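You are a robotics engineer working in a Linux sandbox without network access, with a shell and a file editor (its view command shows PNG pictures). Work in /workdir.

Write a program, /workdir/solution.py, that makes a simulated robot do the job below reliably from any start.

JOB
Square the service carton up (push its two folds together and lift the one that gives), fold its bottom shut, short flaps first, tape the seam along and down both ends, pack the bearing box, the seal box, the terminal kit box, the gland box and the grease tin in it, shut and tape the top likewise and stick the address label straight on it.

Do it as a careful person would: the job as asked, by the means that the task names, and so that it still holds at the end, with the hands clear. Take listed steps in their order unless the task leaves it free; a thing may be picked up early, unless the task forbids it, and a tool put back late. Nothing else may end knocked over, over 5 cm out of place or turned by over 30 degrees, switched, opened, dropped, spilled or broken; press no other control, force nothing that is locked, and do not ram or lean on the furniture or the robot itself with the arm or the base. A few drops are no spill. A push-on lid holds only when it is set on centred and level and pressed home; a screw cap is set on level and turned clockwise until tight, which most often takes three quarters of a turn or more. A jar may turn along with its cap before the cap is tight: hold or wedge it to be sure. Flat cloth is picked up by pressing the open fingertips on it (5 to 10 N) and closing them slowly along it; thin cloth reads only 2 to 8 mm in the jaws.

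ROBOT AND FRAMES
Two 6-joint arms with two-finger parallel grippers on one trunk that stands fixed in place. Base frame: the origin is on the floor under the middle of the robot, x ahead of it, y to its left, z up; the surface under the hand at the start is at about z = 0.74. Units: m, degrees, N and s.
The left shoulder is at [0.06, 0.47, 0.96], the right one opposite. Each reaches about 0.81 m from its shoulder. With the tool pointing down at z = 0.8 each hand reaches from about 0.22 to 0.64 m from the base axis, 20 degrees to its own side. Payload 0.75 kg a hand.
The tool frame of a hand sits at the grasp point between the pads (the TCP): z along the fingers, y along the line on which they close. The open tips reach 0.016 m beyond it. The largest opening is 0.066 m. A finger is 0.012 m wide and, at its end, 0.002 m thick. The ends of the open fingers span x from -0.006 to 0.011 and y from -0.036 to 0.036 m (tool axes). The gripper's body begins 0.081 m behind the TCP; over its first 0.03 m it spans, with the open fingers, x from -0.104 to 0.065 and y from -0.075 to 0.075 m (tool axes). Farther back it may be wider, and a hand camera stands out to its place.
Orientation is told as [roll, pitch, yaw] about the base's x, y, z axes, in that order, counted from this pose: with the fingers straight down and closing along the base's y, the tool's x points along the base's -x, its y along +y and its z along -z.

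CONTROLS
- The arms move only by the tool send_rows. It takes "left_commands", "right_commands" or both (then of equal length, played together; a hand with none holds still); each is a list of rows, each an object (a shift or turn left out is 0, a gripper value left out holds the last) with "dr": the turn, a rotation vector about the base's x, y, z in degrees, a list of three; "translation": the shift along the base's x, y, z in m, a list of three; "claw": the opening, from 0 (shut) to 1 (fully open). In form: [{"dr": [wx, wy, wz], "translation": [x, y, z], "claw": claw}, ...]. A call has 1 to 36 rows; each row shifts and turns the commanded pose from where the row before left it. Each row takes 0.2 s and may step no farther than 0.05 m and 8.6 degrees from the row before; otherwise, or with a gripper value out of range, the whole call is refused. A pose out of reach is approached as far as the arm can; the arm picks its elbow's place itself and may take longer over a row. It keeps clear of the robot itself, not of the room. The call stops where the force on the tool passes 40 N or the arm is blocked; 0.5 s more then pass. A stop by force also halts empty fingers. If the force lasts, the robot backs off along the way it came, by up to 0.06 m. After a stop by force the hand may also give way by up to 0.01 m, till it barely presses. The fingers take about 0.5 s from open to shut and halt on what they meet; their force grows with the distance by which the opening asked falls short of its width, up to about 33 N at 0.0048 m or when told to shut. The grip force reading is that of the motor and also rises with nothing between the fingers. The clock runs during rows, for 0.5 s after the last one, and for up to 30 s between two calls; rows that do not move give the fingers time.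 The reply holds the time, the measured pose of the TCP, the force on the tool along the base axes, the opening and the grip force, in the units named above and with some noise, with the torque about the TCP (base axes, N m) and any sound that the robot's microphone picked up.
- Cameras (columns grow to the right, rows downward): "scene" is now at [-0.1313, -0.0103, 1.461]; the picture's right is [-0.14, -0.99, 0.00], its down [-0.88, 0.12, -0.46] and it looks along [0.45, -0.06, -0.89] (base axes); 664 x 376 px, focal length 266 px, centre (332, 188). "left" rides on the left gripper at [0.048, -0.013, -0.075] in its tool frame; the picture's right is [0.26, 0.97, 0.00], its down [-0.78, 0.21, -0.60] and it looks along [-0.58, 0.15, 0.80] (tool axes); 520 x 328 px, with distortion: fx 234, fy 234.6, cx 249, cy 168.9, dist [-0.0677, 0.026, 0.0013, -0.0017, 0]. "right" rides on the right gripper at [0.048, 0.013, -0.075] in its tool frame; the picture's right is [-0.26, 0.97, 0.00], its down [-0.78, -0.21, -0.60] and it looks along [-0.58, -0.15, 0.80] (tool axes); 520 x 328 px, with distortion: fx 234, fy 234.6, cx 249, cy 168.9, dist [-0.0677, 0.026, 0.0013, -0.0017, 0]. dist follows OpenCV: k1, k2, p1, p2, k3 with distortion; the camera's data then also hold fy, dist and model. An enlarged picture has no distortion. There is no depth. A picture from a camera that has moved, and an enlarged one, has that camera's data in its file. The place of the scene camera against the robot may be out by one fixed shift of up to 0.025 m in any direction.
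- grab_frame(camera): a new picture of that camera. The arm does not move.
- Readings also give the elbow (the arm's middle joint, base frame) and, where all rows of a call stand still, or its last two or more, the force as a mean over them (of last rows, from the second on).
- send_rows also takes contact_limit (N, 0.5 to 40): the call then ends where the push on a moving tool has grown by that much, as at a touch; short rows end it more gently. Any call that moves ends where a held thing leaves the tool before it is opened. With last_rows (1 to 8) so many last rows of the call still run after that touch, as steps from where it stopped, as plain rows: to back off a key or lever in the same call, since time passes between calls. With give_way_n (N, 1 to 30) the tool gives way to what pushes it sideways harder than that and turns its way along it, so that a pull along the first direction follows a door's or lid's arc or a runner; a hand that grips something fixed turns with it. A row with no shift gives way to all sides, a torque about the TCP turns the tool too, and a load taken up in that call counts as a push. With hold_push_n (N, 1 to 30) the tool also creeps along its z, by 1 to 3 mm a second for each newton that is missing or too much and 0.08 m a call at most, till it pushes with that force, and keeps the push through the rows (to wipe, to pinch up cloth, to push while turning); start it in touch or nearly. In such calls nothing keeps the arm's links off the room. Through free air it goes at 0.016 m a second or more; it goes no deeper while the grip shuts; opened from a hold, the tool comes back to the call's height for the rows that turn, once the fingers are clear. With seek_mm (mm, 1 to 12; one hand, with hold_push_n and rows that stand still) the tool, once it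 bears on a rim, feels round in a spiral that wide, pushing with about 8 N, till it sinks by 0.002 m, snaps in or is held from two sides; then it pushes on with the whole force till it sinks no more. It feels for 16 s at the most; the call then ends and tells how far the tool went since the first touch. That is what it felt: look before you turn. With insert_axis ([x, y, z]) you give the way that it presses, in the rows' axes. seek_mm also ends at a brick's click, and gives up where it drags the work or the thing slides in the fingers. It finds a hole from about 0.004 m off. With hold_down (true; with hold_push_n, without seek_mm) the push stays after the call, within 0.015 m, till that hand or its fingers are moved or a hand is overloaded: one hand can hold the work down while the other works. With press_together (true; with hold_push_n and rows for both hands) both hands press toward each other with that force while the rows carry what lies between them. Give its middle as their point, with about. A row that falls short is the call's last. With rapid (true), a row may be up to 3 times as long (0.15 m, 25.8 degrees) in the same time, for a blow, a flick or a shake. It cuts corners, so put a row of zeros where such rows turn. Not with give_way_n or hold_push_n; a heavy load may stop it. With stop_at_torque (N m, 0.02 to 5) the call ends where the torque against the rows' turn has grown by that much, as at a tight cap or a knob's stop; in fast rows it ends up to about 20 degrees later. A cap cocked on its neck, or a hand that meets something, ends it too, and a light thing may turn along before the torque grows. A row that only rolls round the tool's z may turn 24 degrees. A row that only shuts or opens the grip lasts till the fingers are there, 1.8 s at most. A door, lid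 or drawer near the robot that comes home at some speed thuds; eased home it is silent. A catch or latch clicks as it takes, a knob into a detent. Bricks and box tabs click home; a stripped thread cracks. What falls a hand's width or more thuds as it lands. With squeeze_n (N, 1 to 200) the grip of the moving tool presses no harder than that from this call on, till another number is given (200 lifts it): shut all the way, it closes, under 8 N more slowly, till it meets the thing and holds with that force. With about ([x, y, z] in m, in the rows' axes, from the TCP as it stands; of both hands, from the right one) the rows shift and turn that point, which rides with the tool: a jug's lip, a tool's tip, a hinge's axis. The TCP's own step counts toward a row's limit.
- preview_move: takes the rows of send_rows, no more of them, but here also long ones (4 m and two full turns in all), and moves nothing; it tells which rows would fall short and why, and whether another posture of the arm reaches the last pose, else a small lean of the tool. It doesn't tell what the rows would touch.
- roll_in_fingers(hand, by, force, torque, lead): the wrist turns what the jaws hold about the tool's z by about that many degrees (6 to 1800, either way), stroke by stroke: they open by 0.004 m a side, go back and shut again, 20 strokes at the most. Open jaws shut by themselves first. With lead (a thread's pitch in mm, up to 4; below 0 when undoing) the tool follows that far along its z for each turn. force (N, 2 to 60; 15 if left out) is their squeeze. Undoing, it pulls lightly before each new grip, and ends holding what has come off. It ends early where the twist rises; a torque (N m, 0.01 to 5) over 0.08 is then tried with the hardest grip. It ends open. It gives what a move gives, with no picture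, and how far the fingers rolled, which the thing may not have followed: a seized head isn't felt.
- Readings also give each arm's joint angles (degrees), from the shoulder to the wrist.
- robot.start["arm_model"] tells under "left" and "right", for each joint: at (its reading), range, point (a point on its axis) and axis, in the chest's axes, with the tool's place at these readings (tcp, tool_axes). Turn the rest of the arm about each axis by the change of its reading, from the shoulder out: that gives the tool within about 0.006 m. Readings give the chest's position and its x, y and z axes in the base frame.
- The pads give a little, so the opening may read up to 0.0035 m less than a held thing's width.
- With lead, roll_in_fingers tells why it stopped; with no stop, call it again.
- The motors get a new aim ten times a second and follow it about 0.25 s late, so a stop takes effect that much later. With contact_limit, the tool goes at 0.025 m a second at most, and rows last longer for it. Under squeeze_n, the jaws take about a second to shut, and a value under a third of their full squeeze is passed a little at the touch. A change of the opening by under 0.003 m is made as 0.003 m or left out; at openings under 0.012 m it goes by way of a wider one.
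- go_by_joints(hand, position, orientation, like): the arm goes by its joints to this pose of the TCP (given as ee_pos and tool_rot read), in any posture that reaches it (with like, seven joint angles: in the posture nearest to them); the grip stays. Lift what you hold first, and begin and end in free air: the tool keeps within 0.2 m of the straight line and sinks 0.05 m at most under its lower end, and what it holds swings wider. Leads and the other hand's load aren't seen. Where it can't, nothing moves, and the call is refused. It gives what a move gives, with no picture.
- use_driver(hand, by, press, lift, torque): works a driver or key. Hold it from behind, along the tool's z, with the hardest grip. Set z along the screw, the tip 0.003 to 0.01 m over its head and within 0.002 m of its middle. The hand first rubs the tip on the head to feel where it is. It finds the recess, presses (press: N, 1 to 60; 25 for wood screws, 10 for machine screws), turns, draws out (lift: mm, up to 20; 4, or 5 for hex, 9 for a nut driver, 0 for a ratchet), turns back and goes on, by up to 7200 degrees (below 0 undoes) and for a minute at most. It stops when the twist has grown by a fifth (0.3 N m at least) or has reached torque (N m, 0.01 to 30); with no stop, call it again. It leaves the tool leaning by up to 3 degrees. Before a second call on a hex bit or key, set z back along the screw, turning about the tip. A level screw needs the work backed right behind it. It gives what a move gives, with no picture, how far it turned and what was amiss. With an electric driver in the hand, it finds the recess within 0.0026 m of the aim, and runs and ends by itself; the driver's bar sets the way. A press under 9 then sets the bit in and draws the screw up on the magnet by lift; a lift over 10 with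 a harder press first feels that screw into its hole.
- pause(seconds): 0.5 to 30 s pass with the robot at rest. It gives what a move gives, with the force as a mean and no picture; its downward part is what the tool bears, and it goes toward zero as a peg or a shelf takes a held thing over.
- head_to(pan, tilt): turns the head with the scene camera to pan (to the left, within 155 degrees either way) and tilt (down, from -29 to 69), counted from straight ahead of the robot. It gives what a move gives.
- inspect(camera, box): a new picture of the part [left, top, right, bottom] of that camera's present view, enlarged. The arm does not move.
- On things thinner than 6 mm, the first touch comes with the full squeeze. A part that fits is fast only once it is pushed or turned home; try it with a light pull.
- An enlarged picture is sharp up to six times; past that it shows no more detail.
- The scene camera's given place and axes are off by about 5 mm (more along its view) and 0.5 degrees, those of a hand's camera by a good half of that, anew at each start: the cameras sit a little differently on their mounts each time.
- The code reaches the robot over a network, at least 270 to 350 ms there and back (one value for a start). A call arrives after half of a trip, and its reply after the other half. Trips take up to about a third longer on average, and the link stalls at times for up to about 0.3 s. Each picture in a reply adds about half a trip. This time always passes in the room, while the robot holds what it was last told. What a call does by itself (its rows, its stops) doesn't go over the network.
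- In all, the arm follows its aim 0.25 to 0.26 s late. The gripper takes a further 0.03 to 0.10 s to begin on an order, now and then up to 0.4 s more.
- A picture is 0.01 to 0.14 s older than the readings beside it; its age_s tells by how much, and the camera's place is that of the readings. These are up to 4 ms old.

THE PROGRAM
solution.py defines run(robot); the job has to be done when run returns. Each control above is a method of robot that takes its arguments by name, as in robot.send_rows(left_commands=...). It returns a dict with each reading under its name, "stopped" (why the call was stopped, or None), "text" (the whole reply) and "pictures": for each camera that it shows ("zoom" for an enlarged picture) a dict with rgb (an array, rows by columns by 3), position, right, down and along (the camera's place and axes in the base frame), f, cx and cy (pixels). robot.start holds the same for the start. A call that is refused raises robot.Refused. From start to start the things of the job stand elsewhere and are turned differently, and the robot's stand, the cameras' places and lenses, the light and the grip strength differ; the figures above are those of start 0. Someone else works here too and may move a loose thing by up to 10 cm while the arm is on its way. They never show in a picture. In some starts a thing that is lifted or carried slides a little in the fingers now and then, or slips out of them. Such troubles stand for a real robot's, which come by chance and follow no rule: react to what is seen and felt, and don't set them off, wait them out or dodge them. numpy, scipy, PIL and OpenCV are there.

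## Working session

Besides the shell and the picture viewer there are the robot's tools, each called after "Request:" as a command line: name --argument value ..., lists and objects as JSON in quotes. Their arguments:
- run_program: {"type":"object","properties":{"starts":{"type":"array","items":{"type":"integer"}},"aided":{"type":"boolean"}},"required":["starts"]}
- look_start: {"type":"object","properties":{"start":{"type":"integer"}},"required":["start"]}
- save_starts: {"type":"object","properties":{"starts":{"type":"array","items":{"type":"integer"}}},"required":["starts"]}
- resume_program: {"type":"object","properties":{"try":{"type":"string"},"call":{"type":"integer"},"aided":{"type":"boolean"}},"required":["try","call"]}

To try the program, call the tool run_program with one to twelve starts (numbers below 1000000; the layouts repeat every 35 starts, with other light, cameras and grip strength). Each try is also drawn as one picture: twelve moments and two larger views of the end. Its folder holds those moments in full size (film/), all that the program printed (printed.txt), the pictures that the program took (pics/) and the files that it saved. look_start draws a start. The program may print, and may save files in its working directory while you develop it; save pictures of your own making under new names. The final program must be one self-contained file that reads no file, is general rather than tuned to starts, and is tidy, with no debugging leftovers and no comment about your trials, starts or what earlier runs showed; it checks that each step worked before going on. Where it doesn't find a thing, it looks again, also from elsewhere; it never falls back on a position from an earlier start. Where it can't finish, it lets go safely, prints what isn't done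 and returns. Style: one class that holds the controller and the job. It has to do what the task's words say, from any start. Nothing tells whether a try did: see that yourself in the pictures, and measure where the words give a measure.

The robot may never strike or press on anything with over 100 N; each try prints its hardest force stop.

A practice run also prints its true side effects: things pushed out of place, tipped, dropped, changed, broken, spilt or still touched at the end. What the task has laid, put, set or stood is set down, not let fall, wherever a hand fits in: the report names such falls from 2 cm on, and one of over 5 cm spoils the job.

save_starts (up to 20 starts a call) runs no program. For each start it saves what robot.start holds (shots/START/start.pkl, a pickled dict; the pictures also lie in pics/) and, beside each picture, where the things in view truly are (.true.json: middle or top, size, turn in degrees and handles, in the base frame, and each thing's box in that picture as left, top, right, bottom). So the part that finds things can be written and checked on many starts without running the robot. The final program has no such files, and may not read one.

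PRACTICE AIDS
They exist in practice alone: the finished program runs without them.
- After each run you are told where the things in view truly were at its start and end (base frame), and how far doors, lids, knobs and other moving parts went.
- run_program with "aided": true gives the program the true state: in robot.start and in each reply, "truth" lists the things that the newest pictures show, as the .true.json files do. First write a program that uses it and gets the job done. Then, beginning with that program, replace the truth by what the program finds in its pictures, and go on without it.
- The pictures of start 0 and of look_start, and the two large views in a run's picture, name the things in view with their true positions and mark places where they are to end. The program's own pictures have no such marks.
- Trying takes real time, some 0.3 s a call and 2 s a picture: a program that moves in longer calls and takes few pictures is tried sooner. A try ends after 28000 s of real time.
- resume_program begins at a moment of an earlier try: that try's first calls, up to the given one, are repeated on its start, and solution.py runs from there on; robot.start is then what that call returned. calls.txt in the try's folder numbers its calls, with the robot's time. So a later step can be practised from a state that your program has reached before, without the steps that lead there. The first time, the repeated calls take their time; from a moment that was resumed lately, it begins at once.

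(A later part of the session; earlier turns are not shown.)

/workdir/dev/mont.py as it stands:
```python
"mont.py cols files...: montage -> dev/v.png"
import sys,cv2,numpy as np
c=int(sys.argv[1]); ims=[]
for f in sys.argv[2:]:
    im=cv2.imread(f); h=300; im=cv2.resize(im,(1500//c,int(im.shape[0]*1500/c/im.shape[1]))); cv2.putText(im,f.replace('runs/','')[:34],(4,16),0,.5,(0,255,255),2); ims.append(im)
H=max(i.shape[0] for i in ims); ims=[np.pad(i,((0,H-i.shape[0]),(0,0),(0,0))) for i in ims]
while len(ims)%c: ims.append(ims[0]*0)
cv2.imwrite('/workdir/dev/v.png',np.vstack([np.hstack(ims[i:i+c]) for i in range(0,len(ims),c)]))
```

```bash
cd /workdir && cat src/00_head.py
```

```text
"""Erects, packs, tapes and labels the service carton.

Lengths are in metres, angles in degrees. A pose is (position, rotation matrix) in the base frame; a waypoint
adds the wrench that the hand is to exert there. A place is (x, y, yaw) on the bench. A shape is a list of convex
parts, each given by its corners. The carton's axes are u (along the seam), w (across it) and up.
"""
import re
from collections import namedtuple
from itertools import product

import cv2
import numpy as np
from scipy.ndimage import gaussian_filter1d
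from scipy.optimize import minimize
from scipy.spatial.transform import Rotation


def vec(*values):
    return np.array(values[0] if len(values) == 1 else values, float)


X, Y, Z = np.eye(3)
ZERO = np.zeros(3)
DOWN = np.diag([-1., 1., -1.])
LEFT, RIGHT = HANDS = ('left', 'right')
SIDE = {LEFT: 1, RIGHT: -1}
BENCH = 0.74

JOINT_LOW = vec(-175, -104, 2, -175, -105, -175)
JOINT_HIGH = vec(175, 70, 178, 175, 126, 175)
STIFFNESS = vec(78, 180, 180, 50, 50, 10)           # N m per radian
UPPER_ARM, FOREARM, HAND_LENGTH = vec(.06, 0, .3), .3, .1998
EASY_REACH = .565                                   # farther from the shoulder the force reading is unusable
OPENING = .066
TIP = vec(0, 0, .016)
HULL = vec([(x, y * s, z) for s in (-1, 1) for x, y, z in (
    (0, .036, .016), (.022, .075, -.072), (-.022, .075, -.072), (.022, .075, -.1), (-.022, .075, -.1),
    (.065, .027, -.065), (.065, .027, -.092), (-.115, .022, -.1), (-.115, .022, -.145),
    (.04, .04, -.22), (-.04, .04, -.22))])
CAMERA_EYE = {hand: vec(.048, -.013 * SIDE[hand], -.075) for hand in HANDS}

# How far things may be from where they read. An arm's rows: six joints, its camera's shift and turn, its foot's.
ARM_DOUBT = vec([1, .6, .6], [3, 3, 3], [.003] * 3, [.35] * 3, [.004] * 3, [.4, .4, .01])
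SCENE_DOUBT = vec([.015] * 3, [.6] * 3)

HALF_CARTON = vec(.122, .087, 0)                    # to the middle of the walls
ON_ITS_SIDE, ON_ITS_END = vec(.124, .137, .089), vec(.089, .095, .124)      # half sizes, flaps toward the robot
FLAP, FLOOR = .086, .008
AJAR = -43                                          # where the front top flap rests while the carton is packed
RIM_ON_FLAPS, RIM_ON_BOTTOM = .187, .104            # height of the long flaps' creases
SITE = vec(.35, -.04, -28)                          # where both hands reach the carton best
SWEEP = .17                                         # the room that it needs there to be turned
PUSHING_PAD = vec(0, -.02, .016)                    # on the right hand, as it squares the carton up

WARM = vec(1, 0, -1)


def unit(v):
    return v / np.linalg.norm(v, axis=-1, keepdims=True)


def cos_sin(angle):
    return np.cos(np.radians(angle)), np.sin(np.radians(angle))


def bearing(v):
    return np.degrees(np.arctan2(v[1], v[0]))


def wrap(angle, period=360):
    return (angle + period / 2) % period - period / 2


def spin(rotation_vector):
    return cv2.Rodrigues(np.radians(rotation_vector))[0]


def rotvec(matrix):
    return Rotation.from_matrix(matrix).as_rotvec(degrees=True)


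def rz(angle):
    return spin(Z * angle)


def aim(heading, lean=0., roll=0.):
    """Fingers leaning from straight down toward a heading, then rolled about themselves."""
    return rz(heading) @ spin(-Y * lean) @ DOWN @ rz(roll)


def at(point, rotation, force=ZERO, offset=TIP):
    """The waypoint that has the tool's point `offset` at `point`, pushing there with `force`."""
    arm = rotation @ offset
    return point - arm, rotation, np.r_[force, np.cross(arm, force)]


def shifted(pose, by=ZERO, force=ZERO):
    return at(pose[0] + by, pose[1], force, ZERO)


def facing(hand, eye, target, roll=0.):
    """The waypoint that has the hand's camera at `eye` and shows the target clear of the fingers."""
    sight = unit(target - eye)
    rotation = aim(bearing(sight), np.degrees(np.arccos(-sight[2])), roll) @ spin(vec(6 * SIDE[hand], 23, 0))
    return at(eye, rotation, offset=CAMERA_EYE[hand])


def blend(a, b, share):
    return (a[0] + (b[0] - a[0]) * share, spin(rotvec(b[1] @ a[1].T) * share) @ a[1],
            *(x + (y - x) * share for x, y in zip(a[2:], b[2:])))


def steps_between(a, b, shift, turn):
    return int(np.ceil(max(np.linalg.norm(b[0] - a[0]) / shift, np.linalg.norm(rotvec(b[1] @ a[1].T)) / turn) - 1e-6))


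def lowest(pose):
    return pose[0][2] + (HULL @ pose[1][2]).min()


def hand_points(opening):
    """Points all over a hand, in its tool's axes."""
    fingers = [(x * min(.006 + .32 * back, .028), side * min(opening / 2 + y, .075), .016 - back)
               for back in np.arange(0, .088, .011) for y in (0, .002 + .45 * back) for x in (-1, 1) for side in (-1, 1)]
    return np.r_[fingers, block((-.022, .022), np.linspace(-.075, .075, 7), (-.072, -.1)),
                 block([.065], (-.027, 0, .027), (-.065, -.092)), block((-.06, -.09, -.115), (-.022, .022), (-.1, -.145)),
                 block((-.04, 0, .04), (-.04, 0, .04), np.arange(-.11, -.3, -.03))]


def swept(poses, opening):
    points = hand_points(opening)
    return np.concatenate([pose[0] + points @ pose[1].T for pose in poses])


def clearance(points, obstacles):
    """The least distance from these points to any of the obstacles: blocks, each as (place, size[, corner radius])."""
    def distance(place, size, rounding=0.):
        local = (points - spot(place)) @ rz(place[2])
        beyond = np.abs(local[:, :2]) - size[:2] / 2 + rounding
        aside = np.linalg.norm(np.maximum(beyond, 0), axis=1) + np.minimum(beyond.max(1), 0) - rounding
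        return np.maximum(aside, local[:, 2] - size[2]).min()

    return min(distance(*obstacle) for obstacle in obstacles)


def moved(place, x=0., y=0.):
    return place + rz(place[2]) @ vec(x, y, 0)


def shoulder(hand):
    return vec(.06, .47 * SIDE[hand], .96)


def stretch(hand, pose):
    """The wrist's distance from the shoulder."""
    return np.linalg.norm(pose[0] - pose[1][:, 2] * HAND_LENGTH - shoulder(hand))


def forward(hand, joints):
    """The tool's pose, and each joint's axis and pivot."""
    twist = -SIDE[hand] * Z
    point, rotation, hinges = shoulder(hand), np.eye(3), []
    for angle, axis, link in zip(joints, (twist, Y, Y, twist, Y, twist),
                                 (ZERO, UPPER_ARM, Z * FOREARM, ZERO, ZERO, Z * HAND_LENGTH)):
        hinges.append((rotation @ axis, point))
        rotation = rotation @ spin(axis * angle)
        point = point + rotation @ link
    return point, rotation, hinges


def jacobian(hand, joints):
    point, _, hinges = forward(hand, joints)
    axes, pivots = map(np.array, zip(*hinges))
    return np.c_[np.cross(axes, point - pivots), axes].T


def inverse(hand, pose, wrist_bend=1):
    """Joint angles with the elbow up and the wrist bent forward (1) or back (-1); NaN out of reach."""
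    wrist = pose[0] - pose[1][:, 2] * HAND_LENGTH - shoulder(hand)
    upper, crank = np.linalg.norm(UPPER_ARM), np.arctan2(UPPER_ARM[0], UPPER_ARM[2])
    cosine = (wrist @ wrist - upper ** 2 - FOREARM ** 2) / (2 * upper * FOREARM)
    if abs(cosine) > 1:
        return np.full(6, np.nan)
    bend = np.arccos(cosine)
    lift = np.degrees(np.arctan2(np.hypot(*wrist[:2]), wrist[2]) - crank
                      - np.arctan2(FOREARM * np.sin(bend), upper + FOREARM * cosine))
    waist, elbow = bearing(wrist), np.degrees(bend + crank)
    rest = (rz(waist) @ spin(Y * (lift + elbow))).T @ pose[1]
    sign = -SIDE[hand]
    return vec(sign * waist, lift, elbow, sign * bearing(rest[:, 2] * wrist_bend),
               wrist_bend * np.degrees(np.arccos(np.clip(rest[2, 2], -1, 1))), sign * bearing(rest[2, :2] * (-1, 1) * wrist_bend))


def block(xs, ys, zs):
    return vec(list(product(xs, ys, zs)))


def drum(x, y, radius, zs):
    return vec([(x + radius * c, y + radius * s, z) for c, s in zip(*cos_sin(np.arange(0, 360, 15))) for z in zs])


FOOTPRINT = block(np.linspace(-.124, .124, 9), np.linspace(-.089, .089, 7), [0])


def spot(place, height=0.):
    return vec(place[0], place[1], BENCH + height)


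def placed(shape, place):
    rotation = rz(place[2])
    return [spot(place) + part @ rotation.T for part in shape]


def flat_carton():
    """The upper faces of the folded carton, about the middle of the wall that it lies on."""
    left = [block((-.1178, .046), (-.1356, .1356), [0]), block((-.1215, .05), (-.05, .05), [0])]
    right = [block((.054, .2878), (-.137, .137), [.0117]), block((.05, .2915), (-.052, .052), [.0117])]
    return [part + np.outer(.006 + .019 * part[:, 0], Z) for part in left] + right


def swing(angle):
    """How far the right fold has moved when the flat carton has opened by this angle."""
    c, s = cos_sin(angle)
    return vec(c - 1, 0, s - .035) * .17


def lying_carton(half, slant=0.):
    part = block((-half[0], half[0]), (-half[1], half[1]), (0, 2 * half[2]))
    return [part + np.outer(part[:, 2] * np.radians(slant), X)]


def standing_carton(rim, flaps):
    """The carton with its upper flaps (at -u, +u, -w, +w) folded in by these angles from upright."""
    shape = [block((-.124, .124), (-.089, .089), (0, rim - .002))]
    for wall, angle in zip((-X, X, -Y, Y), flaps):
        half = np.where(wall, .002, HALF_CARTON - .005)
        flap = block((-half[0], half[0]), (-half[1], half[1]), (0, FLAP))
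        shape.append(flap @ spin(np.cross(wall, Z) * angle).T + crease(wall, rim))
    return shape


def crease(wall, rim):
    return wall * HALF_CARTON + Z * (rim - .004 * abs(wall[0]))


def project(view, points):
    local = (points - view['eye']) @ view['axes']
    return view['centre'] + view['focal'] * local[..., :2] / np.maximum(local[..., 2:], .02)


def sample(image, pixels):
    """The image's values at these pixels; NaN outside it."""
    grid = pixels.astype('f4').reshape(len(pixels), -1, 2)
    values = cv2.remap(image, grid[..., 0], grid[..., 1], cv2.INTER_LINEAR, borderValue=(np.nan,) * 3)
    return values.reshape(pixels.shape[:-1] + image.shape[2:])


def silhouette(pixels, shape, size):
    """The mask of a shape whose corners show at these pixels, and the rim of each part as corner indices."""
    mask, rims, first = np.zeros(size, 'f4'), [], 0
    for part in shape:
        rims.append(first + cv2.convexHull(pixels[first:first + len(part)].astype('f4'), returnPoints=False)[:, 0])
        cv2.fillConvexPoly(mask, (pixels[rims[-1]] * 16).round().astype('i4'), 1, shift=4)
        first += len(part)
    return mask, rims


def edge_marks(view, shape, tint, reach):
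    """Looks across the shape's outline, `reach` pixels to each side, for where the tint ends.

    Gives each outline point as weights of the corners, its outward normal and the edge found (NaN for none).
    """
    corners = np.concatenate(shape)
    pixels, each = project(view, corners), np.eye(len(corners))
    mask, rims = silhouette(pixels, shape, view['rgb'].shape[:2])
    weights, tangents = [], []
    for a, b in ((a, b) for rim in rims for a, b in zip(rim, np.roll(rim, -1))):
        count = min(int(np.linalg.norm(pixels[b] - pixels[a]) / 8 + .5), 40)
        weights += [each[a] + (each[b] - each[a]) * (i + .5) / count for i in range(count)]
        tangents += [pixels[b] - pixels[a]] * count
    weights, tangents = vec(weights), unit(vec(tangents))
    points, normals = project(view, weights @ corners), tangents[:, ::-1] * (1, -1)
    outer = sample(mask, points[:, None] + normals[:, None] * vec(2.5, 5, 8)[:, None]).max(1) < .5
    weights, tangents, points, normals = (x[outer] for x in (weights, tangents, points, normals))
    if not outer.any():
        return weights, normals, points
    offsets = np.arange(-reach - 4, reach + 4.01, .5)
    colours = sample(view['rgb'], points[:, None, None] + offsets[:, None, None] * normals[:, None, None]
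                     + np.arange(-2, 3)[:, None] * tangents[:, None, None]).mean(2)
    fall = np.nan_to_num(-2 * gaussian_filter1d(colours @ tint, 2, axis=1, order=1))
    light = colours.max(2)
    fall[~(np.roll(light, -7, 1) > .35 * np.roll(light, 7, 1)) & (tint.sum() == 0)] = 0     # hidden by an arm
    fall[:, :8] = fall[:, -8:] = 0
    best = np.clip(fall.argmax(1), 1, len(offsets) - 2)
    before, peak, after = (fall[np.arange(len(best)), best + i] for i in (-1, 0, 1))
    found = offsets[best] + .25 * (before - after) / np.minimum(before - 2 * peak + after, -1e-6)
    found[(peak < 4) | (before <= 0) | (after <= 0)] = np.nan
    return weights, normals, points + found[:, None] * normals


def confirmed(view, shape, tint):
    """The share of the shape's outline that lies on an edge of the picture."""
    weights, _, edges = edge_marks(view, shape, tint, 4)
    return np.sum(np.linalg.norm(project(view, weights @ np.concatenate(shape)) - edges, axis=1) < 1.5) / max(len(edges), 1)


def fit_outline(model, guess, doubt, tint, reach):
    """Tunes the values of `model` (values -> shape, views) until the shape's outline lies on the pictures' edges."""
    def misses(change):
        shape, views = model(guess + change * doubt)
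        corners = np.concatenate(shape)
        return np.concatenate([((project(view, weights @ corners) - edges) * normals).sum(1)
                               for view, (weights, normals, edges) in zip(views, marks)])

    change = np.zeros(len(guess))
    for pixels in np.r_[np.geomspace(reach, 4, 5).round(), 4]:
        shape, views = model(guess + change * doubt)
        marks = [edge_marks(view, shape, tint, pixels) for view in views]
        for scale in pixels / vec(3, 5, 7):
            miss = misses(change)
            slopes = np.nan_to_num([misses(change + step) - miss for step in np.eye(len(guess)) * .01]) / .01
            weighted = slopes * np.nan_to_num(.25 / (scale ** 2 + miss ** 2))
            change -= np.linalg.solve(weighted @ slopes.T + np.eye(len(guess)), weighted @ np.nan_to_num(miss) + change)
    return guess + change * doubt


def tan(colours):
    """How much like card these colours are, from 0 to 1."""
    red, green, blue = np.moveaxis(colours, -1, 0)
    return np.clip((red - blue) / (red + 1e-3) * 8 - .6, 0, 1) * (green > .68 * red) * (blue > .3 * red) * (red > .6)


def hued(hue, spread, saturation):
    def likeness(colours):
        hues, saturations, _ = cv2.split(cv2.cvtColor(colours.astype('f4'), cv2.COLOR_RGB2HSV))
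        return (np.abs(wrap(hues - hue)) < spread) * np.clip((saturations - saturation) * 8, 0, 1)
    return likeness


def grey(colours):
    return np.clip(2 - 8 * np.ptp(colours, axis=-1) / (colours.max(-1) + 1e-3), 0, 1)


def print_shades(item, points):
    """The shade that an item's top has at these points of it."""
    shades = np.zeros(points.shape[:-1])
    for half, low, high, shade in item.marks:
        inside = np.minimum(half * item.size[0] - np.abs(points[..., 0]),
                            (high - low) / 2 * item.size[1] - np.abs(points[..., 1] - (high + low) / 2 * item.size[1]))
        shades += (shade - shades) * np.clip(.5 + inside / .002, 0, 1)
    return shades


def fit_print(view, item, top, doubt):
    """Tunes the values of `top` (values -> pose of the item's top) until its print lies on the picture's.

    Gives the values and the likeness, up to 1.
    """
    points = block(*(np.linspace(-.47, .47, 60) * item.size[axis] for axis in (0, 1)), [0])
    shades, image = print_shades(item, points), cv2.GaussianBlur(view['rgb'] @ item.tint.astype('f4'), (0, 0), 1)

    def cost(change):
        origin, axes = top(change * doubt)
        seen = sample(image, project(view, origin + points @ axes.T))
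        shown = ~np.isnan(seen)
        return .003 * change @ change - (np.corrcoef(seen[shown], shades[shown])[0, 1] if shown.mean() > .6 else 0)

    steps = np.eye(len(doubt))
    start = min(np.r_[block(*[np.arange(-3.75, 4, .75)] * 2, [0])[:, :2] @ steps[:2], steps, -steps, steps * 2, steps * -2], key=cost)
    best = minimize(cost, start, method='Nelder-Mead', options=dict(initial_simplex=np.r_[[start], start + steps / 2], xatol=.02))
    return best.x * doubt, -best.fun


# The `marks` on an item's top show in `tint`; each is (half width, from, to, shade), in parts of the top's size.
# The fingers have to `lean` so much for the hand to fit into the carton with it.
Item = namedtuple('Item', 'name size tint likeness marks lean', defaults=[0])
BOX_PRINT = (.35, .29, .39, .5), (.42, .04, .16, .45), (.3, -.13, -.02, .45), (.36, -.445, -.23, 1), (.27, -.41, -.27, .55)
BEARINGS = Item('bearing box', vec(.052, .052, .034), X, hued(212, 25, .2), BOX_PRINT, 16)
SEALS = Item('seal box', vec(.045, .06, .024), X, hued(140, 35, .2), BOX_PRINT, 21)
TERMINALS = Item('terminal kit box', vec(.05, .078, .036), Y, grey, BOX_PRINT, 21)
GLANDS = Item('gland box', vec(.048, .07, .032), Z, hued(25, 20, .2), BOX_PRINT, 22)
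TIN = Item('grease tin', vec(.051, .051, .037), vec(.4, .4, -1), hued(55, 20, .12), [(.33, -.3, .3, 1)], 36)
GOODS = {LEFT: [BEARINGS, SEALS, TERMINALS, GLANDS], RIGHT: [TIN]}
FEEDER = vec(.12, .14, .075)                        # with the label that overhangs it
LABEL = Item('address label', vec(.092, .13, .075), Z, grey,
             ((.413, -.438, .438, 1), (.33, .33, .39, .7), (.3, -.07, .18, .85), (.29, -.32, -.17, .55)))
PINCH, LABEL_W = .045, -.043                        # from the label's middle to the fingertips; from the seam to it

Plan = namedtuple('Plan', 'cost line slide space')

# Degrees and metres by which a grasp differs from one straight down across an item's middle.
Grasp = namedtuple('Grasp', 'turn lean skew roll slide')

# `outline` is told from the bench by `tint`; `patch` is the part that has the thing's own colour.
Thing = namedtuple('Thing', 'name outline tint patch likeness yaws')

# The tape gun as it lies, about its roller: x from the handle to the roller, y toward the roll.
HANDLE = block((-.294, -.165), (.022, .0425), (.016, .043))
GUN = Thing('tape gun', [drum(-.105, .06, .054, (.005, .054)), HANDLE], WARM,
            [drum(-.105, .06, .037, [.055]), HANDLE], hued(0, 13, .3), range(-60, 61, 4))
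SPARE_ROLL = Thing('spare roll', [drum(0, 0, .054, (0, .048))], WARM, [drum(0, 0, .054, (0, .048))], hued(30, 15, .35), [0])
ROLLER, GUN_HEEL, GUN_CENTRE = vec(0, 0, .029), vec(.008, -.007, 0), vec(-.109, .05, .027)
ROLLER_RADIUS = .012
GUN_GRIP, GUN_HOLD = vec(-.182, .032, .027), spin(-Y * 40) @ aim(180)      # aslant, the pads bear more of its twist


def gun_rotation(yaw, pitch, roll=90):
    return rz(yaw) @ spin(Y * pitch) @ spin(X * roll)


class Trouble(Exception):
    """A step has not worked."""
```

```bash
cd /workdir && cat src/20_eyes.py; cat dev/wrap.py
```

```text
    # ---- The cameras ----

    def snap(self, camera, box=None):
        """A picture without distortion, with the camera's pose as it reads."""
        reply = self.call('inspect', camera=camera, box=box) if box else self.call('grab_frame', camera=camera)
        picture, = reply['pictures'].values()
        view = dict(camera=camera, rgb=picture['rgb'].astype('f4'), eye=vec(picture['position']),
                    axes=np.c_[picture['right'], picture['down'], picture['along']],
                    focal=vec(picture['f'], picture.get('fy', picture['f'])), centre=vec(picture['cx'], picture['cy']))
        if picture.get('dist') is not None:
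            lens = np.r_[np.c_[np.diag(view['focal']), view['centre']], [Z]]
            maps = cv2.initUndistortRectifyMap(lens, vec(picture['dist']), None, lens, view['rgb'].shape[1::-1], cv2.CV_32F)
            view['rgb'] = sample(view['rgb'], np.dstack(maps))
        if camera in HANDS:
            point, rotation = self.read_pose(camera)
            view.update(joints=inverse(camera, (point, rotation), self.bend[camera]),
                        eye=(view['eye'] - point) @ rotation, axes=rotation.T @ view['axes'])
        return view

    def corrected(self, view):
        camera = view['camera']
        point, rotation = self.true_pose(camera, view['joints']) if camera in HANDS else (ZERO, np.eye(3))
        shift, turn = self.error[camera][2:4] if camera in HANDS else self.error[camera]
        return dict(view, eye=point + rotation @ (view['eye'] + shift), axes=rotation @ spin(turn) @ view['axes'])

    def look(self, camera):
        return self.corrected(self.snap(camera))

    def zoom_box(self, point, radius):
        """The part of the scene camera's view that holds a ball of this radius."""
        view = self.corrected(self.overview)
        size = vec(view['rgb'].shape[1::-1])
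        half = size * np.clip(radius * view['focal'][1] / np.linalg.norm(point - view['eye']) / size[1], 1 / 12, .5)
        middle = np.clip(project(view, point), half, size - half)
        return np.r_[middle - half, middle + half].round().astype(int).tolist()

    def zoom(self, point, radius):
        return self.corrected(self.snap('scene', self.zoom_box(point, radius)))

    def search(self, view, shape, likeness, around, half_size, yaws, cell=.003):
        """The place near `around` at which a shape best covers the pixels of its colour, and how well (up to 1)."""
        height = max(part[:, 2].max() for part in shape)
        xs, ys = (middle + np.arange(-half, half, cell) for middle, half in zip(around, half_size))
        ground = np.dstack([*np.meshgrid(xs, ys, indexing='ij'), np.full((len(xs), len(ys)), BENCH + height)])
        score = np.nan_to_num(likeness(self.balanced(view, sample(view['rgb'], project(view, ground))))).astype('f4')
        half, best = int(max(np.abs(part).max() for part in shape) * 1.3 / cell) + 12, (-1, None)
        for yaw in yaws:
            rays = np.concatenate(placed(shape, (*around[:2], yaw))) - view['eye']
            hits = view['eye'] + rays * (BENCH + height - view['eye'][2]) / rays[:, 2:]
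            inside = silhouette((hits[:, :2] - around[:2])[:, ::-1] / cell + half, shape, (2 * half + 1,) * 2)[0]
            border = cv2.dilate(inside, np.ones((7, 7))) - inside
            match = cv2.filter2D(score, -1, inside / inside.sum() - border / border.sum(), borderType=cv2.BORDER_CONSTANT)
            i, j = np.unravel_index(match.argmax(), match.shape)
            best = max(best, (match[i, j], (xs[i], ys[j], yaw)))
        return vec(best[1]), best[0]

    def balanced(self, view, colours):
        """Colours as multiples of the bench's."""
        seen = sample(view['rgb'], project(view, block(np.arange(.32, .62, .01), np.arange(-.5, .5, .01), [BENCH])))
        seen = seen[seen.max(1) > np.nanmedian(seen.max(1)) / 2]
        tinge = np.ptp(seen, axis=1) / seen.max(1)
        return colours / np.median(seen[tinge <= np.percentile(tinge, 40)], 0)

    def search_print(self, view, item, around, half_size, cell=.002):
        """The place near `around` at which an item's colour and print show best, and how well (up to 1)."""
        xs, ys = (middle + np.arange(-half, half, cell) for middle, half in zip(around, half_size))
        ground = block(xs, ys, [BENCH + item.size[2]]).reshape(len(xs), len(ys), 3)
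        colours = np.nan_to_num(self.balanced(view, sample(view['rgb'], project(view, ground))))
        seen, like = colours @ item.tint, item.likeness(colours).astype(float)
        span = np.arange(-(half := int(np.hypot(*item.size[:2]) / 2 / cell)), half + 1) * cell
        candidates = []
        for yaw in range(0, 360, 6):
            points = block(span, span, [0]).reshape(len(span), -1, 3) @ rz(yaw)
            top = np.all(np.abs(points) < item.size * .47, axis=2)
            top, shades = top / top.sum(), print_shades(item, points)
            own = top * (shades > .5 if item.marks is not BOX_PRINT else shades < .1)
            shades -= (shades * top).sum()
            spread = cv2.filter2D(seen ** 2, -1, top) - cv2.filter2D(seen, -1, top) ** 2 + .002
            match = (cv2.filter2D(seen, -1, shades * top) / np.sqrt(spread * (shades ** 2 * top).sum())
                     * np.minimum(cv2.filter2D(like, -1, own / own.sum()) * 1.4, 1))
            i, j = np.unravel_index(match.argmax(), match.shape)
            candidates.append((match[i, j], xs[i], ys[j], yaw))
        fits = [self.locate_print(view, item, vec(place)) for match, *place in sorted(candidates)[-6:] if match > .5]
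        return max(fits, key=lambda fit: fit[1], default=(None, 0))

    def locate_print(self, view, item, place):
        change, match = fit_print(view, item, lambda values: (spot(place + values, item.size[2]), rz(place[2] + values[2])),
                                  vec(.004, .004, 4))
        return place + change, match

    def locate(self, shape, guess, views, tint=WARM, reach=20, doubt=(.02, .02, 5)):
        place = fit_outline(lambda values: (placed(shape, values), views), vec(guess), vec(doubt), tint, reach)
        return place, max(confirmed(view, placed(shape, place), tint) for view in views)

    def find(self, thing):
        """A thing's place, from the scene camera; None if it is not seen."""
        place, match = self.search(self.look('scene'), thing.patch, thing.likeness, vec(.47, 0), (.33, .7), thing.yaws)
        view = self.zoom(placed([np.concatenate(thing.outline)], place)[0].mean(0), .17)
        place, share = self.locate(thing.outline, place, [view], thing.tint)
        self.drawn(thing.name, [view], placed(thing.outline, place), place, match, share)  #dev
        return place if match > .3 and share > .4 else None

    def side_views(self, hand):
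        """Pictures of a hand's side of the bench: first from the head, then from the hand."""
        self.park(hand)
        yield self.zoom(vec(.46, .3 * SIDE[hand], BENCH), .3)
        for x, y in ((.33, .15), (.58, .12), (.58, .42), (.33, .45)):
            target = vec(x, y * SIDE[hand], BENCH)
            self.travel(**{hand: facing(hand, vec(x / 2 + .14, (y / 2 + .2) * SIDE[hand], 1.1), target)}, rest=3)
            yield self.look(hand)
        self.park(hand)

    def survey(self, hand, wanted):
        """Notes where the things still on a hand's side are, and looks on until the wanted items are among them."""
        items = [item for item in GOODS[hand] + [LABEL] * (hand == LEFT) if item.name not in self.packed]
        around, found = vec(.47, .3 * SIDE[hand], 0), {}
        for count, view in enumerate(self.side_views(hand)):
            for item in items:
                place, match = (None, 0) if item.name in found else self.search_print(view, item, around, (.28, .34))
                if match > .78:
                    found[item.name] = place
                    self.obstacles[item.name] = ((moved(place, y=.015), FEEDER) if item is LABEL else
                                                 (place, item.size, item.size[0] / 2 * (item is TIN)))
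                self.seen(item.name, match, place)  #dev
            if count == 0:
                self.survey_tools(hand, view)
            if all(item.name in found or item.name in self.packed for item in wanted):
                return self.places.update(found)
        raise Trouble(' and '.join(f'the {item.name}' for item in wanted if item.name not in found) + ' cannot be seen')

    def survey_tools(self, hand, view):
        place, match = self.search(view, SPARE_ROLL.patch, SPARE_ROLL.likeness, vec(.47, .57 * SIDE[hand] - .05), (.2, .2), [0])
        if match > .4:
            self.obstacles[f'{hand} {SPARE_ROLL.name}'] = place, vec(.108, .108, .048), .054
        if hand == RIGHT and (place := self.find(GUN)) is not None:
            self.obstacles['roll on the gun'] = moved(place, -.105, .06), vec(.11, .11, .058), .055
            self.obstacles[GUN.name] = moved(place, -.142, .02), vec(.31, .05, .055)

    def crowding(self, points, margin):
        """How far things come within this margin of the points; those that have to stay where they are count more."""
        goods = [item.name for hand in HANDS for item in GOODS[hand]]
        return sum(max(0, margin - clearance(points, [obstacle])) * (2 if name in goods else 6)
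                   for name, obstacle in self.obstacles.items())

    def free_places(self, wanted, outline, margin, obstacles, xs, ys):
        """Places near the wanted one, those first that keep the outline's points this far from the obstacles."""
        def cost(place):
            gap = clearance(placed([outline], place)[0], obstacles)
            return np.linalg.norm(place - wanted) + 2 * max(0, margin - gap) + 20 * max(0, .008 - gap)

        return sorted(block(xs, ys, wanted[2:]), key=cost)

    def reach_over(self, hand, thing, waypoint):
        """Brings a hand to `waypoint(place)` over a thing and gives its place, as seen from there."""
        for _ in range(5):
            place = self.find(thing)
            if place is not None:
                self.travel(**{hand: waypoint(place)}, rest=3)
                view = self.look(hand)
                seen, share = self.locate(thing.outline, place, [view], thing.tint, doubt=(.008, .008, 4))
                self.drawn(thing.name, [view], placed(thing.outline, seen), seen, share)  #dev
                if share > .45:
                    return seen
            self.park(hand)
        raise Trouble(f'the {thing.name} is not found')

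    def calibration_poses(self, hand, target, count=9):
        """Poses that show the target, with the joints set as differently as may be."""
        poses = [facing(hand, vec(x, target[1] + y * SIDE[hand], z), target, roll)
                 for x, y, z, roll in product((.24, .33, .42, .51), (-.1, .02, .14, .26), (1, 1.1, 1.18), range(0, 360, 45))]
        poses = [pose for pose in poses if self.reachable(hand, pose, 14) and lowest(pose) > .92
                 and (pose[0] + HULL @ pose[1].T)[:, 0].max() < .6 and np.linalg.norm(pose[0] - target) > .22]
        joints = vec([self.joints(hand, pose) for pose in poses])
        apart = np.linalg.norm((joints[:, None] - joints) * (2, 2, 2, 1, 1.5, .7), axis=2)
        chosen = [np.argmin(np.abs(joints - self.joints(hand, self.goal[hand])).sum(1))]
        while len(chosen) < count:
            chosen.append(apart[chosen].min(0).argmax())
        for i in range(1, count):
            chosen[i:] = sorted(chosen[i:], key=lambda other: apart[chosen[i - 1], other])
        return [poses[i] for i in chosen]

    def fit_errors(self, place, views):
        """Finds the arms' and cameras' errors from pictures of the flat carton."""
        def model(values):
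            rows = values.reshape(-1, 3)
            self.error = {LEFT: rows[1:7], RIGHT: rows[7:13], 'scene': rows[13:]}
            return placed(flat_carton(), rows[0]), [self.corrected(view) for view in views]

        guess = np.r_[[place], self.error[LEFT], self.error[RIGHT], self.error['scene']].ravel()
        values = fit_outline(model, guess, np.r_[[(.03, .03, 3)], ARM_DOUBT, ARM_DOUBT, SCENE_DOUBT].ravel(), WARM, 45)
        shape, views = model(values)
        return values[:3], [confirmed(view, shape, WARM) for view in views]


import sys; sys.path.insert(0,'/workdir/dev')
import harness, pickle, os, time, traceback
np.set_printoptions(precision=3,suppress=True,linewidth=250)
def fmt(a):
    if isinstance(a,dict): return ' '.join(f'{k}:{fmt(v)}' for k,v in a.items())
    if isinstance(a,(np.ndarray,list,tuple)): return '['+' '.join(fmt(x) for x in np.ravel(a))+']'
    if isinstance(a,(float,np.floating)): return f'{a*1e3:.0f}m' if 0<abs(a)<1.3 and a!=1 else f'{a:.1f}'.replace('.0','')
    return str(a)
class Dev(Packer):
    out=None; tries=2; truth={}; pictures=True; folder='.'
    def log(s,*a):
        if Dev.out and s.robot.n>=s.robot._quiet: print(f'[{s.robot.n}]',*map(fmt,a),file=Dev.out,flush=True)
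    def call(s,control,**kw):
        r=Packer.call(s,control,**kw)
        for t in r.get('truth') or []: Dev.truth[t['name'].replace('service carton','c').strip()]=t
        if r.get('heard'): s.log('heard',r['heard'])
        if r['stopped'] or 'out of reach' in r['text']: s.log('STOP',r['stopped'],[l for l in r['text'].split('\n') if 'reach' in l or 'clear' in l][:2])
        return r
    def state(s):
        o=[]; T=Dev.truth
        if 'c' in T:
            c=T['c']; up=c['tilt']>45 and 'c inside' in T
            o.append(fmt(vec(*(T['c inside']['top'] if up else c['centre']),(T['c inside'] if up else c)['yaw'],c['tilt'])))
        return ' '.join(o+sorted(''.join(w[0] for w in n.split()[1:3])+f"={t['now']:.0f}" for n,t in T.items() if n.startswith('c ') and 'now' in t and n not in('c back wall','c left wall') and abs(t['now'])>1))
    def note(s,*a,picture=True,at=None,radius=.22):
        if picture and Dev.pictures: s.zoom(spot(s.carton,.1) if at is None else at,radius)
        s.log(*a,'| lag',*[' '.join('%.0f'%x for x in s.lag(h)*1e3)+';' for h in HANDS],*(['|',s.state()] if picture else []))
    def seen(s,name,match,place):
        t=s.thing(name)
        if match and (match<.83 or t is None or np.linalg.norm(place[:2]-t[:2])>.008): s.log('  seen',name,match,place,t)
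    def thing(s,name):
        t=Dev.truth.get(name) or Dev.truth.get('red '+name); return t and vec(*t['centre'],t['yaw'],t['tilt'])
    def drawn(s,name,views,shape,*a):
        s.log(name,*a,'|',s.state() if name=='carton' else s.thing(name))
        if not Dev.out or s.robot.n<s.robot._quiet: return
        ims=[]
        for v in views:
            im=np.nan_to_num(v['rgb'])[:,:,::-1].astype('u1').copy(); px=project(v,np.concatenate(shape))
            for rim in silhouette(px,shape,im.shape[:2])[1]: cv2.polylines(im,[(px[rim]*16).astype('i4')],True,(255,0,255),1,cv2.LINE_AA,4)
            ims.append(cv2.resize(im,(int(im.shape[1]*328/im.shape[0]),328)))
        cv2.imwrite(f"{Dev.folder}/fit_{s.robot.n:04d}_{name.split()[0]}.png",np.hstack(ims))
def drive(robot,replay=None,first=0,upto=0,last=99,quiet=None):
    "first: step to begin with, from the checkpoint of the try 'replay'; calls up to 'upto' are replayed"
    R=harness.Rec(robot,replay,upto); R._quiet=upto if quiet is None else quiet; s=Dev(R)
    if replay:
        d=harness.rundir(replay); ck=pickle.load(open(d+'/check.pkl','rb')); n,state,Dev.truth=pickle.loads(ck[first]); s.__dict__.update(state); R.n=n
        ck={k:v for k,v in ck.items() if k<=first}
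        for e in R._log[1:n+1]: R._w(e)
    else: ck={}
    drive.R=R; drive.s=s; acts=[(g,a) for g,(name,*actions) in enumerate(s.steps()) for a in actions]+[(99,None)]
    s.bend={h:int(s.bend[h]) for h in HANDS}; i=first; tries={}
    while True:
        g,act=acts[i]
        if i not in ck or i==first: ck[i]=pickle.dumps((R.n,{k:v for k,v in s.__dict__.items() if k!='robot'},Dev.truth))
        if robot: pickle.dump(ck,open('check.pkl','wb'))
        if i>last or not act: break
        s.log('STEP',i,act.__name__,'t',s.reading['t'])
        try:
            if tries.get(g) and acts[i-1][0]!=g: s.recover()
            act(); i+=1
        except Trouble as e:
            s.log('TROUBLE',e,[f.lineno for f in traceback.extract_tb(e.__traceback__)][1:5]); print('TROUBLE',i,act.__name__,e)
            if robot: s.snap('scene')
            tries[g]=tries.get(g,0)+1; i=[a[0] for a in acts].index(g)
            if tries[g]>=Dev.tries: return
    s.log('END t',s.reading['t']); print('END',i)
def rollernote(s,*a,picture=True):
    "roller in carton axes: by the program, by the truth"
    turn=rz(s.carton[2]); p,R=s.pose(RIGHT); o,A=s.gun_in_hand; G=R@A; mine=(p+R@(o+A@ROLLER)-spot(s.carton,s.rim))@turn
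    keep=s.reading['right_moment']
    if picture: s.zoom(p+R@(o+A@vec(-.08,.02,.029)),.14)
    s.reading['right_moment']=keep
    t=Dev.truth.get('red tape gun'); g=turn.T@G; out=['mine',mine,'p%.0f'%np.degrees(np.arctan2(-g[2,0],g[0,0]))]
    if picture and t:
        C=vec(t['centre']); d=vec(t['handles'][0])-C; c=Dev.truth.get('c inside') or {'top':s.carton,'yaw':s.carton[2]}; e=d@turn; pitch=np.degrees(np.arctan2(e[2],-e[0]))+10.3
        gy=np.cross(G[:,2],-unit(d)); gy=unit(gy*.984-unit(d)*.178); r=(C-1.51*d-.0767*gy-vec(*c['top'][:2],BENCH+s.rim))@rz(s.carton[2]+wrap(c['yaw']-s.carton[2],180))
        out+=['true',r,'p%.0f'%pitch,vec(*c['top'][:2],c['yaw'])]
    s.log(*a,*out,'lag',s.lag(RIGHT)@turn,'F%.0f'%np.linalg.norm(s.reading['right_ft_force']),'op%.1f'%(s.opening(RIGHT)*1e3))
Dev.roller=rollernote
```

```bash
cd /workdir && grep -n "STEP\|TROUBLE\|STOP" runs/108_start8/dbg.txt | cut -c1-160 | head -60; awk -F'[][]' '$2>=330 && $2<=362' runs/108_start8/dbg.txt | cut -c1-220
```

```text
1:[0] STEP 0 calibrate t 0
4:[47] STEP 1 make_room t 132.5
8:[53] STEP 2 square_up t 151.4
19:[123] STEP 3 make_room t 267.3
22:[129] STEP 4 stand_up t 282
27:[151] STEP 5 fold_short_bottom_flaps t 325.6
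32:[188] STEP 6 turn_lengthwise t 394.3
35:[215] STEP 7 fold_long_flaps t 451.3
41:[244] STEP 8 hold_flaps t 494.8
44:[258] STEP 9 take_gun t 525.9
49:[277] STEP 10 tape_seam t 571.4
95:[361] TROUBLE the roller has not got onto the end of the carton [1375 1342]
96:[362] STEP 8 hold_flaps t 690
101:[401] STEP 9 take_gun t 781.9
106:[420] STEP 10 tape_seam t 827
155:[505] STEP 11 put_gun_back t 952.3
156:[516] STEP 12 check_tape t 987.8
159:[524] STEP 13 lay_on_end t 1001.1
165:[552] STEP 14 stand_on_bottom t 1062.2
171:[579] STEP 15 open_front_flap t 1103.4
178:[606] STEP 16 pack_bearings t 1178.1
191:[665] STEP 17 pack_seals t 1283.2
202:[715] STEP 18 pack_terminals t 1371.9
212:[758] STEP 19 pack_glands t 1445.8
222:[801] STEP 20 pack_tin t 1516.5
233:[852] STEP 21 close_front_flap t 1602
239:[879] STEP 22 fold_short_top_flaps t 1655.4
244:[912] STEP 23 turn_back t 1719.9
248:[932] STEP 24 fold_long_flaps t 1756.8
254:[962] STEP 25 hold_flaps t 1802.7
257:[977] STEP 26 take_gun t 1836
262:[998] STEP 27 tape_seam t 1883.8
302:[1071] TROUBLE the roller has not got onto the end of the carton [1375 1342]
303:[1072] STEP 25 hold_flaps t 1989.6
308:[1112] STEP 26 take_gun t 2083.3
313:[1129] STEP 27 tape_seam t 2125.5
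362:[1215] STEP 28 put_gun_back t 2252.1
363:[1225] STEP 29 check_tape t 2286.4
366:[1233] STEP 30 take_label t 2300
371:[1248] STEP 31 stick_label t 2331.8
[332] side | lag -1 2 -4; 0 0 3; | [351m -59m 921m -28 90] bb=90 fb=90 ft=2 lb=92 rb=92 rw=88
[333] tape gun [-1m 0m 0m 94m -789m -2.4] 617m | [447m -109m 1072m 154 90]
[334] heard rip
[336] roll 0 3.1 mine [11m 1m 13m] p86 true [14m 1m 13m] p85 [351m -58m -28] lag [-1m -1m 1m] F8 op21.8
[337] heard rip
[338] roll 0 12.6 mine [-12m 1m 13m] p68 true [-5m 1m 13m] p67 [351m -58m -28] lag [-8m -1m 1m] F8 op21.8
[339] heard rip
[340] roll 3m 9.4 mine [-44m -1m 10m] p53 true [-34m -0m 14m] p50 [351m -58m -28] lag [-6m 1m 2m] F8 op21.8
[341] heard rip, rip
[342] roll 5m 7.9 mine [-76m 0m 7m] p40 true [-65m 3m 14m] p37 [351m -58m -28] lag [-4m -0m 3m] F9 op21.8
[343] heard rip
[344] roll 6m 7.5 mine [-98m 0m 5m] p33 true [-87m 4m 12m] p29 [351m -58m -28] lag [-2m -0m 3m] F7 op21.8
[345] heard rip
[346] roll 7m 7 mine [-116m 1m 2m] p27 true [-105m 3m 13m] p22 [351m -58m -28] lag [-2m -1m 5m] F13 op22.1
[348] tape gun [-0m 0m -0m 52m -1.3 -974m] 202m | [121m 64m 1029m -27 91]
[352] edge mine [-153m 1m -2m] p21 true [-144m 6m 6m] p18 [351m -58m -28] lag [1m -1m -0m] F19 op21.8
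[354] tape gun [-1m 0m 0m 169m -853m -701m] 340m | [127m 63m 1020m -25 91]
[358] edge mine [-145m 0m -7m] p19 true [-136m 8m 1m] p16 [351m -58m -28] lag [1m -0m -2m] F1 op21.8
[359] heard rip
[361] roll 4m -4.9 mine [-107m 3m 5m] p16 true [-98m 10m 13m] p13 [352m -58m -28] lag [-25m -0m -12m] F11 op21.8
[361] TROUBLE the roller has not got onto the end of the carton [1375 1342]
[362] STEP 8 hold_flaps t 690
```

```bash
cd /workdir && tail -22 runs/108_start6/dbg.txt | cut -c1-260; tail -5 runs/108_start6/printed.txt | cut -c1-200
```

```text
[526] gripped 43m | lag -1 2 -1; -2 -0 0; | [351m -9m 748m -154 90] bb=90 bt=-7 fb=90 ft=-44 lb=90 rb=90 rw=88
[529] held [-0m 2m 2m 511m -209m -270m] 894m 43m [493m 377m 971m -146 0]
[531] held [0m -0m -0m -723m -406m -282m] 875m 43m [328m -48m 978m -154 12]
[545] rests at 8m
[547] set | lag -1 0 -0; -3 0 1; | [351m -9m 748m -154 90] bb=90 bt=-7 fb=90 ft=-44 lb=90 rb=90 rw=88
[553] pushed [280m -88m 760m -153 0] | lag -6 1 -7; -3 -0 1; | [351m -9m 748m -154 90] bb=90 bt=-7 fb=90 ft=-44 lb=90 rb=90 rw=88
[556] packed seal box [-90m -37m 0] 4.5 771m [279m -88m 760m -152 1]
[556] STEP 18 pack_terminals t 1084.9
[561]   seen terminal kit box 533m [576m 300m 89.2] [617m 81m 758m 119 0]
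[561]   seen gland box 880m [318m 358m 269.3] [328m 357m 756m -91 0]
[561]   seen address label 943m [613m 300m 264.5] [622m 298m 815m -96 0]
[563]   seen terminal kit box 533m [681m 176m 179.5] [617m 81m 758m 119 0]
[565] room 0 None
[565] aside terminal kit box [615m 84m 120] [429m 280m -147.2] [270 30 -20 -20 0] [90 30 0 0 0]
[568] over terminal kit box [270 30 -20 -20 0] [613m 84m 119.7] 807m [617m 81m 758m 119 0]
[573] TROUBLE in fetch the fingers do not get down beside the terminal kit box
[579]   seen terminal kit box 533m [576m 300m 89.2] [620m 78m 758m 121 0]
[579]   seen gland box 880m [318m 358m 269.2] [328m 357m 756m -91 0]
[579]   seen address label 943m [613m 300m 264.5] [622m 298m 815m -96 0]
[581]   seen terminal kit box 485m [722m 11m 147.1] [620m 78m 758m 121 0]
[583] room 0 None
[586] carton [344m -13m 25.7 3.4 795m -44.2 -7.3] [618m 738m] | [350m -11m 749m -155 91] bb=90 bt=-7 fb=90 ft=-43 lb=90 rb=90 rw=88
    hover = self.grasp_pose(item, place, grasp, .045)
  File "solution.py", line 1526, in grasp_pose
    heading = rz(place[2] + grasp.turn)
                            ^^^^^^^^^^
AttributeError: 'NoneType' object has no attribute 'turn'
```

```bash
cd /workdir && awk -F'[][]' '$2>=270 && $2<=331' runs/108_start8/dbg.txt | cut -c1-200; echo ----; awk -F'[][]' '$2>=412 && $2<=504' runs/108_start8/dbg.txt | grep -v heard | cut -c1-150
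```

```text
[271] gun gripped 23m | lag 3 -0 2; -1 0 0; | [351m -59m 921m -28 90] bb=90 fb=90 ft=1 lb=92 rb=92 rw=88
[277] tape gun [-1m 1m -0m -355m -1.6 -2.1] 570m | [462m -306m 1043m -178 89]
[277] STEP 10 tape_seam t 571.4
[280] tape gun [-0m 0m -0m 98m -74m 227m] 553m | [561m -166m 999m 149 91]
[282] edge mine [142m -1m -46m] p108 true [145m 1m -47m] p107 [351m -59m -28] lag [0m 1m 0m] F13 op21.8
[283] heard rip
[285] roll 4m 4 mine [130m -4m -42m] p109 true [140m 4m -48m] p106 [351m -59m -28] lag [2m 1m -2m] F12 op21.8
[286] heard rip
[288] roll 4m 3.3 mine [129m -3m -23m] p106 true [141m 4m -29m] p103 [351m -59m -28] lag [3m -0m -2m] F10 op21.8
[291] roll 4m 3.8 mine [129m -2m -4m] p105 true [138m 6m -8m] p102 [351m -59m -28] lag [3m -1m -3m] F18 op21.8
[294] roll 8m 3.9 mine [128m -3m -4m] p105 true [139m 4m -9m] p101 [351m -59m -28] lag [0m -0m -1m] F20 op21.8
[296] roll 12m 3.6 mine [127m -3m -4m] p104 true [140m 4m -10m] p100 [351m -59m -28] lag [-3m 0m -1m] F21 op21.8
[298] roll 16m 4.2 mine [126m -4m -3m] p104 true [139m 4m -8m] p100 [351m -59m -28] lag [-6m 1m -0m] F22 op21.8
[301] roll 20m 4.3 mine [124m -4m -2m] p104 true [138m 4m -8m] p99 [351m -59m -28] lag [-8m 1m -0m] F8 op22.1
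[304] roll 24m 5.7 mine [123m -3m -2m] p103 true [138m 5m -8m] p98 [351m -59m -28] lag [-11m -0m 1m] F9 op22.1
[307] roll 28m 6.1 mine [120m -4m -1m] p103 true [139m 5m -10m] p97 [351m -59m -28] lag [-12m 1m 2m] F12 op22.3
[310] roll 32m 5.2 mine [118m -3m 1m] p102 true [139m 5m -8m] p96 [351m -59m -28] lag [-14m 0m 1m] F13 op22.6
[312] roll 36m 6.1 mine [115m -2m 2m] p102 true [138m 7m -6m] p95 [351m -59m -28] lag [-15m -1m 0m] F22 op22.8
[314] tape gun [2m -1m 0m 227m 1.9 2.8] 645m | [513m -140m 1083m 111 93]
[318] edge mine [109m -1m 22m] p97 true [112m 3m 21m] p97 [351m -59m -28] lag [1m 1m -1m] F1 op21.8
[319] heard rip
[321] roll 0 7.7 mine [112m -0m 12m] p97 true [110m 1m 13m] p99 [351m -59m -28] lag [-2m 0m 2m] F8 op21.8
[322] heard rip
[324] roll 0 5.9 mine [88m 1m 11m] p97 true [86m 1m 13m] p99 [351m -59m -28] lag [-1m -1m 3m] F8 op21.8
[325] heard rip
[326] roll 0 7.9 mine [67m 0m 11m] p97 true [64m -1m 13m] p99 [351m -59m -28] lag [-3m -0m 3m] F14 op21.8
[327] heard rip
[328] roll 0 7.6 mine [42m -0m 11m] p97 true [39m -0m 13m] p99 [351m -59m -28] lag [-2m 0m 3m] F15 op21.8
----
[414] gun gripped 23m | lag 6 -4 2; -0 0 0; | [364m -30m 921m -27 90] bb=90 bt=2 fb=90 lb=92 rb=92 rw=88
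[420] tape gun [-1m 1m -2m 407m -1.9 -2.1] 583m | [463m -305m 1043m 167 90]
[420] STEP 10 tape_seam t 827
[423] tape gun [-0m 0m -0m -144m -43m 84m] 579m | [575m -140m 998m 148 92]
[426] edge mine [142m -1m -46m] p108 true [147m -1m -47m] p107 [364m -30m -27] lag [0m 1m -0m] F22 op21.8
[429] roll 4m 4.2 mine [129m -4m -40m] p109 true [139m -2m -45m] p105 [364m -30m -27] lag [3m 1m -4m] F16 op21.8
[432] roll 4m 3.4 mine [128m -1m -19m] p106 true [139m 3m -26m] p103 [364m -30m -27] lag [4m -2m -5m] F15 op21.8
[435] roll 4m 3.6 mine [127m -0m -1m] p104 true [140m 2m -7m] p101 [364m -30m -27] lag [5m -3m -5m] F23 op21.8
[437] tape gun [1m -1m 0m -47m 1.7 2.9] 634m | [526m -114m 1084m 110 93]
[441] edge mine [109m -2m 21m] p97 true [114m -2m 21m] p96 [364m -30m -27] lag [1m 2m 0m] F3 op21.8
[444] roll 0 5.4 mine [113m -1m 12m] p97 true [111m -6m 13m] p99 [364m -30m -27] lag [-3m 1m 2m] F10 op21.8
[447] roll 0 8.2 mine [90m -0m 11m] p97 true [88m -6m 13m] p99 [364m -30m -27] lag [-3m 0m 3m] F10 op21.8
[450] roll 0 8.3 mine [67m 1m 11m] p97 true [66m -4m 11m] p98 [364m -30m -27] lag [-3m -1m 3m] F8 op21.8
[452] roll 0 6.5 mine [42m -0m 11m] p97 true [39m -5m 12m] p99 [364m -30m -27] lag [-2m 0m 3m] F14 op21.8
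[458] side | lag 0 3 -4; 1 1 3; | [362m -33m 921m -27 90] bb=90 bt=2 fb=90 lb=92 rb=92 rw=88
[459] tape gun [-0m 1m 0m -5m -1089m -2.4] 628m | [459m -84m 1072m 158 89]
[461] roll 0 6.4 mine [14m -0m 13m] p86 true [18m -1m 14m] p85 [363m -32m -27] lag [-4m 0m 1m] F13 op21.8
[463] roll 0 12.3 mine [-13m 0m 12m] p69 true [-8m -0m 13m] p68 [363m -32m -27] lag [-7m -0m 2m] F9 op21.8
[465] roll 3m 9.5 mine [-44m -0m 9m] p53 true [-33m 1m 14m] p50 [363m -32m -27] lag [-6m 0m 2m] F7 op21.8
[467] roll 5m 8.6 mine [-74m 0m 7m] p40 true [-65m 2m 14m] p37 [363m -32m -27] lag [-6m -0m 3m] F10 op21.8
[469] roll 6m 7.6 mine [-97m -1m 5m] p32 true [-85m 1m 15m] p28 [363m -32m -27] lag [-3m 1m 3m] F12 op21.8
[471] roll 7m 7.7 mine [-117m 0m 2m] p27 true [-107m 4m 14m] p23 [363m -32m -27] lag [-1m -0m 5m] F13 op22.1
[473] tape gun [0m 0m 0m -31m 415m 227m] 309m | [132m 87m 1031m -26 91]
[477] edge mine [-150m -1m -2m] p21 true [-143m -1m 3m] p19 [363m -32m -27] lag [-2m 1m -0m] F15 op21.8
[479] tape gun [-0m 0m 0m -49m 116m -79m] 298m | [137m 83m 1019m -26 91]
[483] edge mine [-144m 0m -8m] p19 true [-138m 2m -3m] p17 [363m -32m -27] lag [-0m -0m -1m] F3 op21.8
[486] roll 4m 4.6 mine [-137m 3m -7m] p19 true [-134m 4m -9m] p19 [363m -32m -27] lag [5m 0m 1m] F11 op21.8
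[489] roll 4m 3.4 mine [-136m 3m -22m] p21 true [-133m 4m -25m] p21 [363m -32m -27] lag [4m -0m -1m] F4 op21.8
[491] roll 4m 3.7 mine [-136m 3m -41m] p24 true [-133m 6m -42m] p24 [363m -33m -27] lag [4m 0m 0m] F21 op21.8
[494] roll 2m 4.4 mine [-134m 2m -43m] p33 true [-132m 3m -45m] p34 [363m -33m -27] lag [0m 1m 3m] F15 op21.8
[496] roll 2m 3.4 mine [-132m 3m -40m] p42 true [-133m 5m -44m] p44 [363m -33m -27] lag [-2m -0m -0m] F20 op22.1
[499] roll 2m 4 mine [-134m 4m -40m] p51 true [-134m 5m -44m] p52 [363m -33m -27] lag [-0m -1m -0m] F19 op22.1
[501] away mine [-156m 0m -28m] p51 true [-158m 3m -31m] p53 [363m -34m -27] lag [-0m -0m 0m] F15 op22.1
[503] tape gun [2m -1m 1m -388m 524m -1.7] 674m | [158m -105m 1116m -26 90]
```

```bash
cd /workdir && ls runs/108_start8/ | grep -i "tape" | head -20; python3 dev/mont.py 3 runs/108_start8/fit_02[78]*_tape.png runs/108_start8/fit_03[0-5]*_tape.png
```

```text
fit_0053_tape.png
fit_0129_tape.png
fit_0262_tape.png
fit_0265_tape.png
fit_0277_tape.png
fit_0280_tape.png
fit_0314_tape.png
fit_0333_tape.png
fit_0348_tape.png
fit_0354_tape.png
fit_0405_tape.png
fit_0408_tape.png
fit_0420_tape.png
fit_0423_tape.png
fit_0437_tape.png
fit_0459_tape.png
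fit_0473_tape.png
fit_0479_tape.png
fit_0503_tape.png
fit_0585_tape.png
```

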